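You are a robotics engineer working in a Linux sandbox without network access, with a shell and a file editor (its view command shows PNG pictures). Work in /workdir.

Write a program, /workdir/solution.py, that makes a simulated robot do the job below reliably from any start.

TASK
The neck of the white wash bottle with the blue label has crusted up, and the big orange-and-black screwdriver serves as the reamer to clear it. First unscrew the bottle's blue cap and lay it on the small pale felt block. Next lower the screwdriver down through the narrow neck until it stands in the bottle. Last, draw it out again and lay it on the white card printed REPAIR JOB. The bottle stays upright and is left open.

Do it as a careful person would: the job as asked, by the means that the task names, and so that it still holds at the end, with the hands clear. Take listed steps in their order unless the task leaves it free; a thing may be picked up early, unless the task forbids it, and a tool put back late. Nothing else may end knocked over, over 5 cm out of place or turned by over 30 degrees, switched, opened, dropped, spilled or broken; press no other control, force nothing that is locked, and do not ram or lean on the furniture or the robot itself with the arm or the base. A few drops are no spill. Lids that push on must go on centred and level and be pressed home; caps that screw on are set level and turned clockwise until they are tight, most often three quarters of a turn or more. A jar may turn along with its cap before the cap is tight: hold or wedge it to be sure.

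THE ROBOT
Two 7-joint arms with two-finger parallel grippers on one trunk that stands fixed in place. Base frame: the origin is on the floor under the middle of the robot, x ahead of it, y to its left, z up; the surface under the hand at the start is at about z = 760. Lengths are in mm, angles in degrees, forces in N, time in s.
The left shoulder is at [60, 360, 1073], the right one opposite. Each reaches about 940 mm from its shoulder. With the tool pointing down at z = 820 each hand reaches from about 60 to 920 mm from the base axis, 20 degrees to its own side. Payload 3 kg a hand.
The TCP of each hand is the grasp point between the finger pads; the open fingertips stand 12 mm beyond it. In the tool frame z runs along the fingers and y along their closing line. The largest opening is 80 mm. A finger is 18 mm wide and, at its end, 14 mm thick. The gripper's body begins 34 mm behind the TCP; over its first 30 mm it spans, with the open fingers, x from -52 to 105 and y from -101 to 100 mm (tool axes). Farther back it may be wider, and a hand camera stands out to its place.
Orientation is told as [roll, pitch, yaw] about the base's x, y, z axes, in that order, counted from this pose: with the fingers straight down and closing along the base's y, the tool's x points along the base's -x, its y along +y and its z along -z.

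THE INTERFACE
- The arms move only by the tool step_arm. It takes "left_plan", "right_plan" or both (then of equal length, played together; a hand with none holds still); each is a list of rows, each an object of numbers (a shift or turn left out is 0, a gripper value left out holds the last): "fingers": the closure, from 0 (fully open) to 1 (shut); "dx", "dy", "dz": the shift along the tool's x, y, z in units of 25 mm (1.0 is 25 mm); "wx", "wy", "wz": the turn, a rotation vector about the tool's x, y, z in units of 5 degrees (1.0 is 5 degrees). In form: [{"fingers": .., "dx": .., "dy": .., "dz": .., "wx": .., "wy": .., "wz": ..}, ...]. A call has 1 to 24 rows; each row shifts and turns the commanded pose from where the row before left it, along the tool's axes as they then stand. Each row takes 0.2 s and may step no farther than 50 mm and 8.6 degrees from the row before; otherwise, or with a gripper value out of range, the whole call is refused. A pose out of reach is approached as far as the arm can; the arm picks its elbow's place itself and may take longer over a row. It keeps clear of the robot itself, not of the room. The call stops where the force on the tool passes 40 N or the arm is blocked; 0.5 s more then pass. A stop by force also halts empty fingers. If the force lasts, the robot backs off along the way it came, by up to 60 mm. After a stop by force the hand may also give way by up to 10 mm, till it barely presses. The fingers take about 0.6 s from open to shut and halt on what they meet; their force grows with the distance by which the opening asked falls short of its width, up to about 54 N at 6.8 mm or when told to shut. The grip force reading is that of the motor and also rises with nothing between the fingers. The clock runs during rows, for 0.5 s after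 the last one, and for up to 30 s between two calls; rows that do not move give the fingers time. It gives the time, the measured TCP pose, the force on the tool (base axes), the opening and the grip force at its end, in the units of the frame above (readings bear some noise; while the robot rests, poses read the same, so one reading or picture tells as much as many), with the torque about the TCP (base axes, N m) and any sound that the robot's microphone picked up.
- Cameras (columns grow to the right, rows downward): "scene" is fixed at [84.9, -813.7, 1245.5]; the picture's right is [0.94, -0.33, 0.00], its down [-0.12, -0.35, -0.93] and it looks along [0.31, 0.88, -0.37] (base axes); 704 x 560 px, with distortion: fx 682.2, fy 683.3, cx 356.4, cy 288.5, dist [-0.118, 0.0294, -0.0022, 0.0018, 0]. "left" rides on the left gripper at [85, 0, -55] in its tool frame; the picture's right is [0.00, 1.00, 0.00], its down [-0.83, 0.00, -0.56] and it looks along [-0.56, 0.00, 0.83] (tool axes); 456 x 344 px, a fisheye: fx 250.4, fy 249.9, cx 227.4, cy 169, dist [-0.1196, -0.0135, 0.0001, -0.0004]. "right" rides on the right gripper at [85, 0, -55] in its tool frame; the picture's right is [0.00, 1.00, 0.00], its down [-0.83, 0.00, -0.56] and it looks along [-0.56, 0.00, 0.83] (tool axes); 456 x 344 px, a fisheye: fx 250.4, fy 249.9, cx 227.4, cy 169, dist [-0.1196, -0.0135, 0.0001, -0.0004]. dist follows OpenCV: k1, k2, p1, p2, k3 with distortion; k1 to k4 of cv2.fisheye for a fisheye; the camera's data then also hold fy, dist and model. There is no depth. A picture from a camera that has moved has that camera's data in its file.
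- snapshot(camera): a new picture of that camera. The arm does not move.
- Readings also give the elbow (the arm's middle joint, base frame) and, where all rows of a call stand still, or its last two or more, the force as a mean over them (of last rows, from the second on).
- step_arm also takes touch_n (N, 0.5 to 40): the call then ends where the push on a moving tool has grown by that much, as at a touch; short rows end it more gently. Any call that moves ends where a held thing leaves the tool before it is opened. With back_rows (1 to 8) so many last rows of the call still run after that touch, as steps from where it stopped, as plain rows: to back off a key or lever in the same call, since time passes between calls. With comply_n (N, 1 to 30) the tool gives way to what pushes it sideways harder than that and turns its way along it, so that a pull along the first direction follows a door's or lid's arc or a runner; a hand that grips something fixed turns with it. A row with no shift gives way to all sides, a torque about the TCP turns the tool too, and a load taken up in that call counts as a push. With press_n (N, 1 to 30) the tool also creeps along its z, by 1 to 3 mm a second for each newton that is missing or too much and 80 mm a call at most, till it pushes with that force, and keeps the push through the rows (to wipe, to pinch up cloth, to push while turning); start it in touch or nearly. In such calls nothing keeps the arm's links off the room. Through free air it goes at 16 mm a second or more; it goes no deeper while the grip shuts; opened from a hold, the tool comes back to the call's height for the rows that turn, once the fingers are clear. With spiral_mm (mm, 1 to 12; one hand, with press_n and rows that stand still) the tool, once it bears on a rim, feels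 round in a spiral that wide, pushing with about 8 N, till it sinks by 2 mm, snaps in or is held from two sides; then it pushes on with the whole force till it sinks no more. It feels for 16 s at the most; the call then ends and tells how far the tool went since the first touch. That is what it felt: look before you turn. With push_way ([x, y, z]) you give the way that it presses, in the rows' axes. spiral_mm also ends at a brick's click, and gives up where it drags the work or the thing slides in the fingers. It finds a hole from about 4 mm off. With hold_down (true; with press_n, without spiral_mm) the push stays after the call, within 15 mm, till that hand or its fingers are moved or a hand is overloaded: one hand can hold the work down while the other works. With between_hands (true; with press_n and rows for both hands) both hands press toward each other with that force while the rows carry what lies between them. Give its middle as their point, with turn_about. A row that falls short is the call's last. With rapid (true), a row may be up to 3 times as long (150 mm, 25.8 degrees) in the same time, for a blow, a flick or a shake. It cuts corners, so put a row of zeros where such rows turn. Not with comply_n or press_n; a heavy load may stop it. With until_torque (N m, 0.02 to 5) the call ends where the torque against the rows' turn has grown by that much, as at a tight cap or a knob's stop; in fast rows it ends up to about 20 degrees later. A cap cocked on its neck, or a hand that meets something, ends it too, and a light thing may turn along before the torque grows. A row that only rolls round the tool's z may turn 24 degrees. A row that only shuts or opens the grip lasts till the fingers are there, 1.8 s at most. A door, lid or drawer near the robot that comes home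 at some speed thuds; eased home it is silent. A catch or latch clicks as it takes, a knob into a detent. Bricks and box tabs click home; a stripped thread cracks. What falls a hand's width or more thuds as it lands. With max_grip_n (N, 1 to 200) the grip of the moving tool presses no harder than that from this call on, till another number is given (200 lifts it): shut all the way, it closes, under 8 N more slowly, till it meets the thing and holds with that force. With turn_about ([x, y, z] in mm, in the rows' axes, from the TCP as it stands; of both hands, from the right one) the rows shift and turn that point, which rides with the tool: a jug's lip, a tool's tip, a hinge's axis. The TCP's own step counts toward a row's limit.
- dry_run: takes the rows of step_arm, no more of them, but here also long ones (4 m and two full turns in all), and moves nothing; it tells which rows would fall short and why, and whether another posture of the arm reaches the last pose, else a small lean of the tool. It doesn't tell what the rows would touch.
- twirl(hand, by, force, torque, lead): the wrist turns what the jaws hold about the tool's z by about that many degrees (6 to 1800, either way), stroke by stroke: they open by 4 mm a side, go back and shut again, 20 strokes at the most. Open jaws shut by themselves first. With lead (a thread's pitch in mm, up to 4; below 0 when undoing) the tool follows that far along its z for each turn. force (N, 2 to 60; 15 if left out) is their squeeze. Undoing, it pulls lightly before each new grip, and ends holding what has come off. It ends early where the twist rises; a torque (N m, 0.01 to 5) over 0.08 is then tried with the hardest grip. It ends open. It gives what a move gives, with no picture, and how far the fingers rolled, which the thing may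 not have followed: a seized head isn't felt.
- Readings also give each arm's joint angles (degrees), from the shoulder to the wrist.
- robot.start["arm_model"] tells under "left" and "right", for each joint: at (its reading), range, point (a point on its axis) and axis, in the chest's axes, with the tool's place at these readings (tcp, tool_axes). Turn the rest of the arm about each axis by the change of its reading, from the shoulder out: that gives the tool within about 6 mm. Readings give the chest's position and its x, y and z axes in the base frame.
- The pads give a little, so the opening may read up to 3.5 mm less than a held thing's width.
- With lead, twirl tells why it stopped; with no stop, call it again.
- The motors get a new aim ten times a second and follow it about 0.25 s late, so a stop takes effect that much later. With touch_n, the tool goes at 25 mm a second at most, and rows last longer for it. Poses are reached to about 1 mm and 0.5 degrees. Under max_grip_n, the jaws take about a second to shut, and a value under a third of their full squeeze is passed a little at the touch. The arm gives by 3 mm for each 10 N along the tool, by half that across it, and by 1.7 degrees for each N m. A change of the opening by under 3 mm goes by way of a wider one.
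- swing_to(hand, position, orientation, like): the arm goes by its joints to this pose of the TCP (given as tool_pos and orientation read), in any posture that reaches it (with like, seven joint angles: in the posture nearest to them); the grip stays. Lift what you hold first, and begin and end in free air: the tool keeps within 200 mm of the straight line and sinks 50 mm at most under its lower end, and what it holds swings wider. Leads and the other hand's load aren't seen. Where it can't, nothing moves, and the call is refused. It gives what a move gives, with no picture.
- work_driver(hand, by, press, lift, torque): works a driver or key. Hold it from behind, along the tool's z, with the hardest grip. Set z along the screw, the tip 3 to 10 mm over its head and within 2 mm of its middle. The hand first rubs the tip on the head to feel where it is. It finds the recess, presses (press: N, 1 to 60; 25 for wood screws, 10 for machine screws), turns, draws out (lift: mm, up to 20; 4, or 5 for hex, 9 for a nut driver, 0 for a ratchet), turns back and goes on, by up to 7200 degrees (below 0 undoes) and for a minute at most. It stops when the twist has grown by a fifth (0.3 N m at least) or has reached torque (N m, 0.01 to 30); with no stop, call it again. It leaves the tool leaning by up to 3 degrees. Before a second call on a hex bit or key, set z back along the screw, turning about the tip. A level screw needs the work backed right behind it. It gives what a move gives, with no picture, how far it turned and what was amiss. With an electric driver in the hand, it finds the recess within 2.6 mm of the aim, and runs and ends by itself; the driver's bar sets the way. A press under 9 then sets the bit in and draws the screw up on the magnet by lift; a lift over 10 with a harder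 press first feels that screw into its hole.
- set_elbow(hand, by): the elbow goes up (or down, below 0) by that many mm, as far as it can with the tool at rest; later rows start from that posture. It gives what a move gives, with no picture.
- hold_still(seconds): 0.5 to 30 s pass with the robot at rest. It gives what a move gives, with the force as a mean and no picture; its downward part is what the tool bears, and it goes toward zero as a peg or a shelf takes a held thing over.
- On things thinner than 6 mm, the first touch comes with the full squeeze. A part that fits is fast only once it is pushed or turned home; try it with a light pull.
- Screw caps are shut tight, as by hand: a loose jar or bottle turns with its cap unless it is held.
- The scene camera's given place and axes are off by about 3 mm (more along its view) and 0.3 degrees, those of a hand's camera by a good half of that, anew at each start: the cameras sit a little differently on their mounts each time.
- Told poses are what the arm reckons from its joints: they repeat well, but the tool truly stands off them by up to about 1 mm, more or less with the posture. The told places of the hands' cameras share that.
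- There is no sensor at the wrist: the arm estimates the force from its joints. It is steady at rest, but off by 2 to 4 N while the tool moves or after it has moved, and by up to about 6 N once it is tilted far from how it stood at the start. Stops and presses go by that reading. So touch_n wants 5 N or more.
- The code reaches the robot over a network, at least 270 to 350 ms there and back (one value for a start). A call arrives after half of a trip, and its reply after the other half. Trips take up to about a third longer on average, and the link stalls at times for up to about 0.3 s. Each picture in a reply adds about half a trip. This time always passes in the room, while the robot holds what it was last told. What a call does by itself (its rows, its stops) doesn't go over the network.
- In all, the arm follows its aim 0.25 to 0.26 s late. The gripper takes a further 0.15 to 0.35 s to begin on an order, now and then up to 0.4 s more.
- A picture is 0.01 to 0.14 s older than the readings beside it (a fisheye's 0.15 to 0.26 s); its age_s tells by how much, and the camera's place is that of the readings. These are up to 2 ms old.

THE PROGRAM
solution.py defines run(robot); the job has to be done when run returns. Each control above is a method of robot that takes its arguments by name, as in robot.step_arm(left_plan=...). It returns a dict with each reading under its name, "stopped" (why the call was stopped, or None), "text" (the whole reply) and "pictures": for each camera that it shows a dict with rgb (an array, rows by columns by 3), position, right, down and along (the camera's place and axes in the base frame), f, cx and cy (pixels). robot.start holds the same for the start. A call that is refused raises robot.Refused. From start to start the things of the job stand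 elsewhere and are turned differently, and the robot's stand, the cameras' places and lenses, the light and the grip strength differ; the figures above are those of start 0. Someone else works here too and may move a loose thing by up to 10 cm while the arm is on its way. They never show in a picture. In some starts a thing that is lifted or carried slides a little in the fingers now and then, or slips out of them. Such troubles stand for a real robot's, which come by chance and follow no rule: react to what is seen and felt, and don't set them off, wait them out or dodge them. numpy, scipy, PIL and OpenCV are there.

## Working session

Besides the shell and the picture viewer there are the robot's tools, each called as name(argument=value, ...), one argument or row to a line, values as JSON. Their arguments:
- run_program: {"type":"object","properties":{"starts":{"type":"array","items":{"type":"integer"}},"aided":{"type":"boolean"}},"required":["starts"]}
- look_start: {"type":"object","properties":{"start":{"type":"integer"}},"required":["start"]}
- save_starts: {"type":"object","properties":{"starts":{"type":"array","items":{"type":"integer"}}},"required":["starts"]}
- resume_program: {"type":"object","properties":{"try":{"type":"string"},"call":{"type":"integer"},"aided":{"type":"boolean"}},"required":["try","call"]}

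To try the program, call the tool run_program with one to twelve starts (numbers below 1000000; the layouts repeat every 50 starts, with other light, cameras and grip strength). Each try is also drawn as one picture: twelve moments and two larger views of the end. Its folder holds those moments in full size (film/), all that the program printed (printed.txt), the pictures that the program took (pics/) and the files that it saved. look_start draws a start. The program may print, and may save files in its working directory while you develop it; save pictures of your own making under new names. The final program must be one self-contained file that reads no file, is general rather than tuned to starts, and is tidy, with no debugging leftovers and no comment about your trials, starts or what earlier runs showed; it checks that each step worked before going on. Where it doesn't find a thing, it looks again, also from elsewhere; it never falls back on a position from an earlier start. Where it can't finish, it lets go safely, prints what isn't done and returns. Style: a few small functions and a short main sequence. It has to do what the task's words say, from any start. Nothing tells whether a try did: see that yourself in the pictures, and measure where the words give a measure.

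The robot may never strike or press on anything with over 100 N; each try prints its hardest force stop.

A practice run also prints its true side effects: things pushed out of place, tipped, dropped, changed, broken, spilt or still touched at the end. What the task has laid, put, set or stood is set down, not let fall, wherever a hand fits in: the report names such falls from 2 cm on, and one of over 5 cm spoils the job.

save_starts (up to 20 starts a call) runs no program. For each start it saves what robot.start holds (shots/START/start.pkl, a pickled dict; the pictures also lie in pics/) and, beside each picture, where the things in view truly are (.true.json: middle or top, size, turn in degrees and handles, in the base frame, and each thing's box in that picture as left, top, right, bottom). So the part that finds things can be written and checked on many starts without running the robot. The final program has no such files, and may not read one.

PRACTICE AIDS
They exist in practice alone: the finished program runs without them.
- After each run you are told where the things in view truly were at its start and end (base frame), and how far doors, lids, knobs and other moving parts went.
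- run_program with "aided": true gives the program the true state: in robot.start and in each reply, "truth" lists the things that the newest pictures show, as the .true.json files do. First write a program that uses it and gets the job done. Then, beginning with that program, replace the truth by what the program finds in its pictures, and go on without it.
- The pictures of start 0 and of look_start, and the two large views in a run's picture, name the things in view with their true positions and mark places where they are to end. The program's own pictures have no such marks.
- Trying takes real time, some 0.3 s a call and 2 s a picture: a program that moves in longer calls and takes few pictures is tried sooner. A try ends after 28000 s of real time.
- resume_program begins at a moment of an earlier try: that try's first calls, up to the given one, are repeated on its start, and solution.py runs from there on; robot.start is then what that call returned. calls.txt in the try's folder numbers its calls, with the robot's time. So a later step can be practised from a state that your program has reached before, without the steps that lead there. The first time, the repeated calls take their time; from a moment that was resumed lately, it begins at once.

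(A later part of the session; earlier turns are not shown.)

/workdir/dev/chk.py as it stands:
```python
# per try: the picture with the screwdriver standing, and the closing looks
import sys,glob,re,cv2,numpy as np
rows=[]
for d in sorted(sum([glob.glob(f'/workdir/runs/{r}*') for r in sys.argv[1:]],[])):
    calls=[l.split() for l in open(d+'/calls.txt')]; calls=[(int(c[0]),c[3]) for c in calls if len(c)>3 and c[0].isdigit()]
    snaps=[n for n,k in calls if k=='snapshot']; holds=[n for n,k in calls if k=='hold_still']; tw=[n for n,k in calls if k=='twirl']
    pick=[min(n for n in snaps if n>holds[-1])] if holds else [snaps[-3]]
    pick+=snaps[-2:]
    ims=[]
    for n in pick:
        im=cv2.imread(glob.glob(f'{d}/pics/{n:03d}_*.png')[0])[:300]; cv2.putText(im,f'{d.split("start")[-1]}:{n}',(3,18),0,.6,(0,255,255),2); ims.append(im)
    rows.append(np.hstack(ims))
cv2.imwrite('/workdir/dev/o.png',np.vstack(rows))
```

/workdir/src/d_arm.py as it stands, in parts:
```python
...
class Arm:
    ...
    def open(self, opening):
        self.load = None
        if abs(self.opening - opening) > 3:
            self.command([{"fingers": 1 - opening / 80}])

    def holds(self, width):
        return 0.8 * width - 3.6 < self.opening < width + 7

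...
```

run_program(
  starts=[157,158,159,160],
)

```text
start 157: the program ran to its end; ended at 349 s after 153 calls; force stops 0; side effects: none; picture: runs/029_start157/film.png
truly, at the start (base frame, mm): board wash bottle middle [387.0, 1.0, 839.0], turned -102.0 degrees; felt polishing block middle [401.0, 125.0, 772.0], turned 154.0 degrees; cross screwdriver middle [470.0, 150.0, 775.0], turned 90.0 degrees; wash bottle top [387.0, 1.0, 764.0], turned -102.0 degrees; index card middle [385.0, -120.0, 761.0], turned 90.0 degrees; mics drawer middle [777.0, -444.0, 944.0], slid to 0.0 (shut 0.0, open 95.0); blue screen heater middle [630.0, -200.0, 800.0], turned 90.0 degrees; screen heater key middle [553.0, -230.0, 788.0], slid to -0.0 (shut 0.0, open 2.0); cameras drawer middle [777.0, -444.0, 866.0], slid to 0.0 (shut 0.0, open 95.0); curing box lid middle [630.0, 340.0, 836.0], turned to -0.0 degrees (shut 0.0, open 105.0); blue screen heater plug middle [873.0, -200.0, 860.0], turned -90.0 degrees; ports drawer middle [777.0, -527.0, 944.0], slid to 0.0 (shut 0.0, open 95.0); grey spares cabinet middle [782.0, -485.0, 880.0], turned 90.0 degrees; ultrasonic bath lid middle [629.0, 70.0, 883.0], turned to -0.0 degrees (shut 0.0, open 105.0); blue screen heater cord middle [799.0, -192.0, 775.0]; curing box key middle [566.0, 310.0, 785.0], slid to -0.0 (shut 0.0, open 2.0)
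truly, at the end (base frame, mm): board wash bottle middle [386.0, 1.0, 839.0], turned -103.0 degrees; felt polishing block middle [401.0, 125.0, 772.0], turned 154.0 degrees; cross screwdriver middle [399.0, -110.0, 777.0], turned 63.0 degrees; wash bottle top [386.0, 1.0, 764.0], turned -103.0 degrees; index card middle [385.0, -120.0, 761.0], turned 90.0 degrees
truly, parts that move: mics drawer slides from 0 (shut) to 95 (open) mm: 0 at the start, 0 to 0 on the way, 0 at the end; screen heater key slides from 0 (shut) to 2 (open) mm: -0 at the start, -0 to -0 on the way, -0 at the end; cameras drawer slides from 0 (shut) to 95 (open) mm: 0 at the start, 0 to 0 on the way, 0 at the end; curing box lid turns from 0 (shut) to 105 (open) degrees: -0 at the start, -0 to -0 on the way, -0 at the end; ports drawer slides from 0 (shut) to 95 (open) mm: 0 at the start, 0 to 0 on the way, 0 at the end; ultrasonic bath lid turns from 0 (shut) to 105 (open) degrees: -0 at the start, -0 to -0 on the way, -0 at the end; curing box key slides from 0 (shut) to 2 (open) mm: -0 at the start, -0 to -0 on the way, -0 at the end; ultrasonic bath key slides from 0 (shut) to 2 (open) mm: -0 at the start, -0 to -0 on the way, -0 at the end
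While trying to stand the screwdriver in the bottle: a thing has moved.
While trying to stand the screwdriver in the bottle: a thing has moved.
Done.

start 158: the program ran to its end; ended at 266 s after 113 calls; force stops 0; side effects: none; picture: runs/029_start158/film.png
truly, at the start (base frame, mm): board wash bottle middle [466.0, -20.0, 839.0], turned 69.0 degrees; felt polishing block middle [345.0, 365.0, 772.0], turned 77.0 degrees; cross screwdriver middle [454.0, 210.0, 775.0], turned -21.0 degrees; wash bottle top [466.0, -20.0, 764.0], turned 69.0 degrees; index card middle [385.0, -70.0, 761.0], turned 90.0 degrees; mics drawer middle [777.0, -393.0, 944.0], slid to 0.0 (shut 0.0, open 95.0); blue screen heater middle [630.0, -150.0, 800.0], turned 90.0 degrees; screen heater key middle [553.0, -180.0, 788.0], slid to -0.0 (shut 0.0, open 2.0); ultrasonic bath lid middle [629.0, 120.0, 883.0], turned to -0.0 degrees (shut 0.0, open 105.0); cameras drawer middle [777.0, -393.0, 866.0], slid to 0.0 (shut 0.0, open 95.0); ports drawer middle [777.0, -476.0, 944.0], slid to 0.0 (shut 0.0, open 95.0); blue bottle cap middle [466.0, -20.0, 913.0], turned 69.0 degrees; grey spares cabinet middle [782.0, -435.0, 880.0], turned 90.0 degrees; cracked screen middle [465.0, -180.0, 768.0], turned 94.0 degrees; red broken phone middle [465.0, -180.0, 763.0], turned 94.0 degrees; speakers drawer middle [777.0, -476.0, 866.0], slid to 0.0 (shut 0.0, open 95.0)
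truly, at the end (base frame, mm): board wash bottle middle [468.0, -21.0, 839.0], turned 75.0 degrees; felt polishing block middle [345.0, 365.0, 772.0], turned 77.0 degrees; cross screwdriver middle [399.0, -53.0, 774.0], turned 57.0 degrees; wash bottle top [468.0, -21.0, 764.0], turned 75.0 degrees; index card middle [385.0, -70.0, 761.0], turned 90.0 degrees; ports drawer middle [777.0, -476.0, 944.0], slid to 0.0 (shut 0.0, open 95.0)
truly, parts that move: mics drawer slides from 0 (shut) to 95 (open) mm: 0 at the start, 0 to 0 on the way, 0 at the end; screen heater key slides from 0 (shut) to 2 (open) mm: -0 at the start, -0 to -0 on the way, -0 at the end; ultrasonic bath lid turns from 0 (shut) to 105 (open) degrees: -0 at the start, -0 to -0 on the way, -0 at the end; cameras drawer slides from 0 (shut) to 95 (open) mm: 0 at the start, 0 to 0 on the way, 0 at the end; ports drawer slides from 0 (shut) to 95 (open) mm: 0 at the start, 0 to 0 on the way, 0 at the end; speakers drawer slides from 0 (shut) to 95 (open) mm: 0 at the start, 0 to 0 on the way, 0 at the end; curing box lid turns from 0 (shut) to 105 (open) degrees: -0 at the start, -0 to -0 on the way, -0 at the end; curing box key slides from 0 (shut) to 2 (open) mm: -0 at the start, -0 to -0 on the way, -0 at the end
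Done.

start 159: the program ran to its end; ended at 227 s after 105 calls; force stops 0; side effects: none; picture: runs/029_start159/film.png
truly, at the start (base frame, mm): board wash bottle middle [398.0, 203.0, 839.0], turned 136.0 degrees; felt polishing block middle [376.0, 384.0, 772.0], turned -122.0 degrees; cross screwdriver middle [470.0, 150.0, 775.0], turned 90.0 degrees; wash bottle top [398.0, 203.0, 764.0], turned 136.0 degrees; index card middle [461.0, -60.0, 761.0], turned -176.0 degrees; ultrasonic bath lid middle [629.0, 70.0, 883.0], turned to -0.0 degrees (shut 0.0, open 105.0); blue bottle cap middle [398.0, 203.0, 913.0], turned 136.0 degrees; steel ultrasonic bath middle [630.0, 70.0, 820.0], turned 90.0 degrees; curing box lid middle [630.0, 340.0, 836.0], turned to -0.0 degrees (shut 0.0, open 105.0); toothbrush middle [490.0, 550.0, 768.0], turned 90.0 degrees; clear glass guard middle [475.0, 350.0, 769.0], turned 87.0 degrees; gold phone middle [475.0, 350.0, 764.0], turned 87.0 degrees; blue screen heater middle [630.0, -200.0, 800.0], turned 90.0 degrees; black battery charger middle [630.0, 580.0, 782.0], turned 90.0 degrees; rubber stamp middle [390.0, 660.0, 799.0], turned 90.0 degrees; screen heater key middle [553.0, -230.0, 788.0], slid to -0.0 (shut 0.0, open 2.0)
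truly, at the end (base frame, mm): board wash bottle middle [398.0, 200.0, 839.0], turned 137.0 degrees; felt polishing block middle [376.0, 384.0, 772.0], turned -122.0 degrees; cross screwdriver middle [481.0, -52.0, 773.0], turned 6.0 degrees; wash bottle top [398.0, 200.0, 764.0], turned 137.0 degrees; index card middle [461.0, -60.0, 761.0], turned -176.0 degrees
truly, parts that move: ultrasonic bath lid turns from 0 (shut) to 105 (open) degrees: -0 at the start, -0 to -0 on the way, -0 at the end; curing box lid turns from 0 (shut) to 105 (open) degrees: -0 at the start, -0 to -0 on the way, -0 at the end; screen heater key slides from 0 (shut) to 2 (open) mm: -0 at the start, -0 to -0 on the way, -0 at the end; curing box key slides from 0 (shut) to 2 (open) mm: -0 at the start, -0 to -0 on the way, -0 at the end; battery charger key slides from 0 (shut) to 2 (open) mm: -0 at the start, -0 to -0 on the way, -0 at the end; ultrasonic bath key slides from 0 (shut) to 2 (open) mm: -0 at the start, -0 to -0 on the way, -0 at the end; mics drawer slides from 0 (shut) to 95 (open) mm: 0 at the start, 0 to 0 on the way, 0 at the end; cameras drawer slides from 0 (shut) to 95 (open) mm: 0 at the start, 0 to 0 on the way, 0 at the end
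Done.

start 160: the program ran to its end; ended at 279 s after 119 calls; force stops 0; side effects: none; picture: runs/029_start160/film.png
truly, at the start (base frame, mm): board wash bottle middle [385.0, -131.0, 839.0], turned -27.0 degrees; felt polishing block middle [300.0, 325.0, 772.0], turned -5.0 degrees; cross screwdriver middle [392.0, 43.0, 775.0], turned 114.0 degrees; wash bottle top [385.0, -131.0, 764.0], turned -27.0 degrees; index card middle [320.0, -369.0, 761.0], turned 89.0 degrees; blue bottle cap middle [385.0, -131.0, 913.0], turned -27.0 degrees; ultrasonic bath lid middle [579.0, 20.0, 883.0], turned to -0.0 degrees (shut 0.0, open 105.0); mics drawer middle [727.0, -494.0, 944.0], slid to 0.0 (shut 0.0, open 95.0); ultrasonic bath key middle [526.0, -10.0, 787.0], slid to -0.0 (shut 0.0, open 2.0); steel ultrasonic bath middle [580.0, 20.0, 820.0], turned 90.0 degrees; ports drawer middle [727.0, -577.0, 944.0], slid to 0.0 (shut 0.0, open 95.0); cameras drawer middle [727.0, -494.0, 866.0], slid to 0.0 (shut 0.0, open 95.0); grey spares cabinet middle [732.0, -535.0, 880.0], turned 90.0 degrees; curing box key middle [516.0, 260.0, 785.0], slid to -0.0 (shut 0.0, open 2.0); speakers drawer middle [727.0, -577.0, 866.0], slid to 0.0 (shut 0.0, open 95.0); curing box lid middle [580.0, 290.0, 836.0], turned to -0.0 degrees (shut 0.0, open 105.0)
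truly, at the end (base frame, mm): board wash bottle middle [385.0, -131.0, 839.0], turned -27.0 degrees; felt polishing block middle [300.0, 325.0, 772.0], turned -5.0 degrees; cross screwdriver middle [321.0, -385.0, 778.0], turned -90.0 degrees; wash bottle top [385.0, -131.0, 764.0], turned -27.0 degrees; index card middle [320.0, -369.0, 761.0], turned 89.0 degrees; mics drawer middle [727.0, -494.0, 944.0], slid to 0.0 (shut 0.0, open 95.0); ports drawer middle [727.0, -577.0, 944.0], slid to 0.0 (shut 0.0, open 95.0)
truly, parts that move: ultrasonic bath lid turns from 0 (shut) to 105 (open) degrees: -0 at the start, -0 to -0 on the way, -0 at the end; mics drawer slides from 0 (shut) to 95 (open) mm: 0 at the start, 0 to 0 on the way, 0 at the end; ultrasonic bath key slides from 0 (shut) to 2 (open) mm: -0 at the start, -0 to -0 on the way, -0 at the end; ports drawer slides from 0 (shut) to 95 (open) mm: 0 at the start, 0 to 0 on the way, 0 at the end; cameras drawer slides from 0 (shut) to 95 (open) mm: 0 at the start, 0 to 0 on the way, 0 at the end; curing box key slides from 0 (shut) to 2 (open) mm: -0 at the start, -0 to -0 on the way, -0 at the end; speakers drawer slides from 0 (shut) to 95 (open) mm: 0 at the start, 0 to 0 on the way, 0 at the end; curing box lid turns from 0 (shut) to 105 (open) degrees: -0 at the start, -0 to -0 on the way, -0 at the end
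While trying to draw the screwdriver out and lay it on the card: a thing has moved.
Done.
```

```bash
cd /workdir; cp solution.py final_v1.py; python dev/chk.py 029
```

```text
Traceback (most recent call last):
  File "/workdir/dev/chk.py", line 11, in <module>
    im=cv2.imread(glob.glob(f'{d}/pics/{n:03d}_*.png')[0])[:300]; cv2.putText(im,f'{d.split("start")[-1]}:{n}',(3,18),0,.6,(0,255,255),2); ims.append(im)
                  ~~~~~~~~~~~~~~~~~~~~~~~~~~~~~~~~~~~~^^^
IndexError: list index out of range
```

View /workdir/dev/o.png

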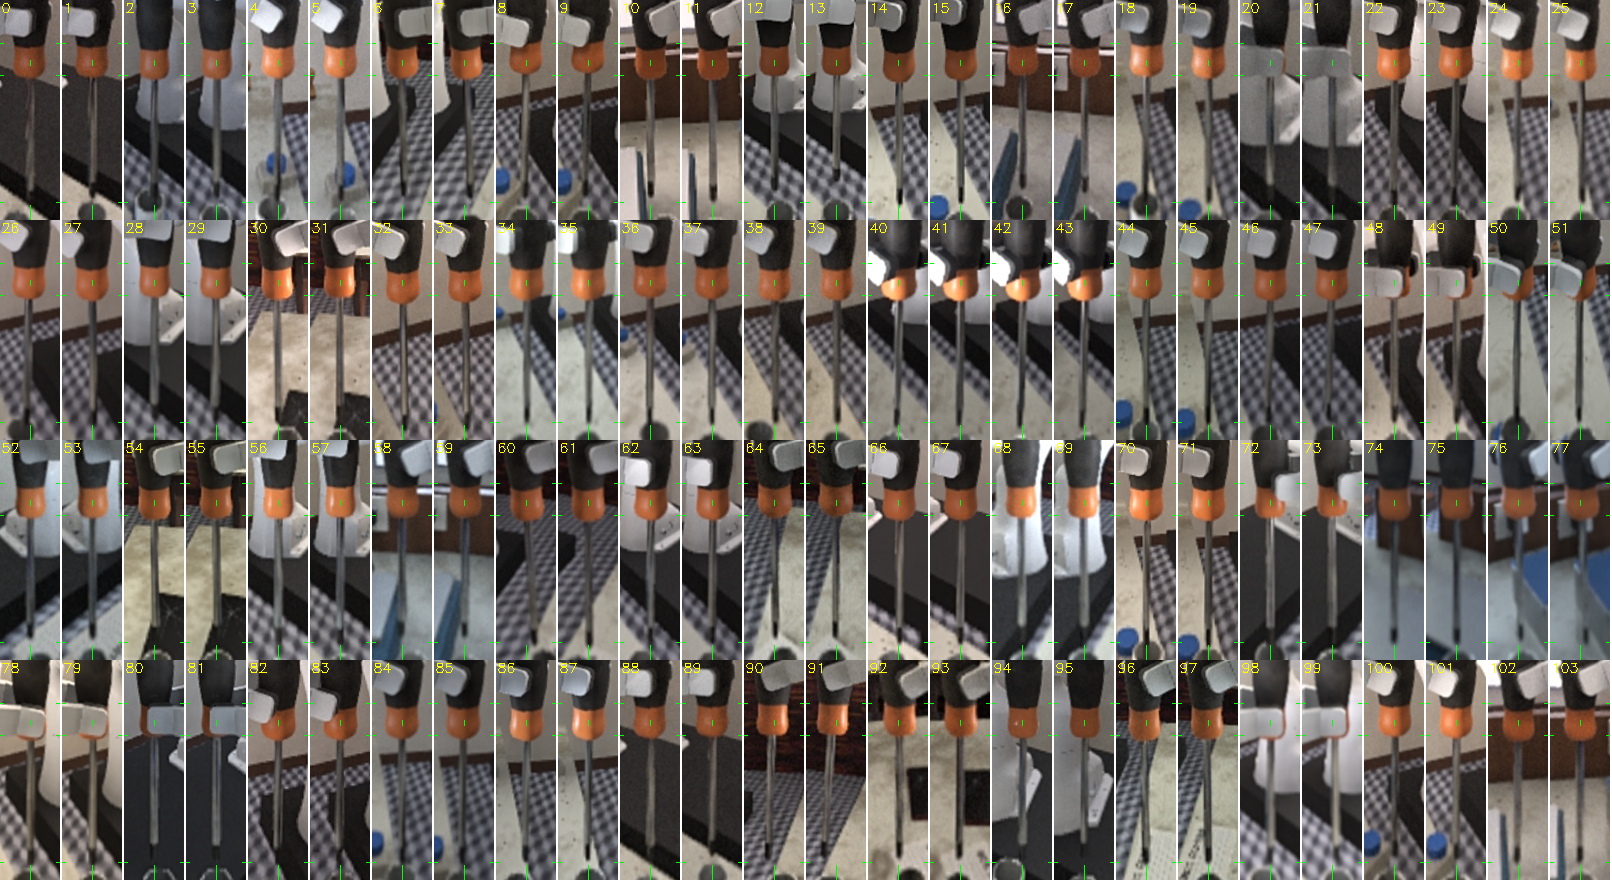

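```bash
cd /workdir; ls runs/029_start159/pics | grep png | tr '\n' ' '; grep -n -E "snapshot|hold_still|twirl" runs/029_start159/calls.txt | awk '{printf "%s:%s ",$1,$4}'; echo; cat runs/029_start159/pics/$(ls runs/029_start159/pics | grep json | tail -1) | head -c 600; ls runs/029_start159/film
```

```text
000_left.png 000_right.png 000_scene.png 003_left.png 006_left.png 009_left.png 016_right.png 021_left.png 023_left.png 025_left.png 028_left.png 032_left.png 046_left.png 054_left.png 062_left.png 070_left.png 072_left.png 084_right.png 085_left.png 087_right.png 088_left.png 097_right.png 104_right.png 106_right.png 116_right.png 123_right.png 127_left.png 3:3:snapshot 5:5:snapshot 7:7:snapshot 12:12:snapshot 16:16:snapshot 18:18:snapshot 20:20:snapshot 22:22:snapshot 26:26:snapshot 30:30:twirl 36:36:snapshot 42:42:snapshot 48:48:snapshot 54:54:snapshot 56:56:snapshot 66:66:snapshot 67:67:snapshot 69:69:snapshot 70:70:snapshot 76:76:hold_still 77:77:snapshot 83:83:snapshot 85:85:snapshot 93:93:snapshot 99:99:snapshot 103:103:snapshot 
{"position": [339.3, 198.5, 1225.0], "right": [0.0007, 1.0, 0.0], "down": [0.96, -0.0007, 0.2799], "along": [0.2799, -0.0002, -0.96], "f": 250.4, "cx": 227.4, "cy": 169.0, "fy": 249.9, "dist": [-0.1196, -0.0135, 0.0001, -0.0004], "model": "fisheye", "age_s": 0.226}00_0s.png
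01_14s.png
02_38s.png
03_48s.png
04_84s.png
05_103s.png
06_117s.png
07_141s.png
08_159s.png
09_179s.png
10_211s.png
11_227s.png
```

```bash
cd /workdir; cat > dev/chk.py <<'EOF'
# per try: the picture with the screwdriver standing, the one after laying it down, and the closing look
import sys,glob,re,cv2,numpy as np
rows=[]
for d in sorted(sum([glob.glob(f'/workdir/runs/{r}*') for r in sys.argv[1:]],[])):
    calls=[l.split() for l in open(d+'/calls.txt')]; calls=[(int(c[0]),c[3]) for c in calls if len(c)>3 and c[0].isdigit()]
    snaps=[n for n,k in calls if k=='snapshot']; holds=[n for n,k in calls if k=='hold_still']
    files=dict(zip(snaps,[f for f in sorted(glob.glob(d+'/pics/*.png')) if '/000_' not in f]))
    pick=[min(n for n in snaps if n>holds[-1])] if holds else [snaps[-3]]
    pick+=snaps[-2:]
    ims=[]
    for n in pick:
        im=cv2.imread(files[n])[:300]; cv2.putText(im,f'{d.split("start")[-1]}:{n}',(3,18),0,.6,(0,255,255),2); ims.append(im)
    rows.append(np.hstack(ims))
cv2.imwrite('/workdir/dev/o.png',np.vstack(rows))
EOF
python dev/chk.py 029
```

```text
(no output)
```

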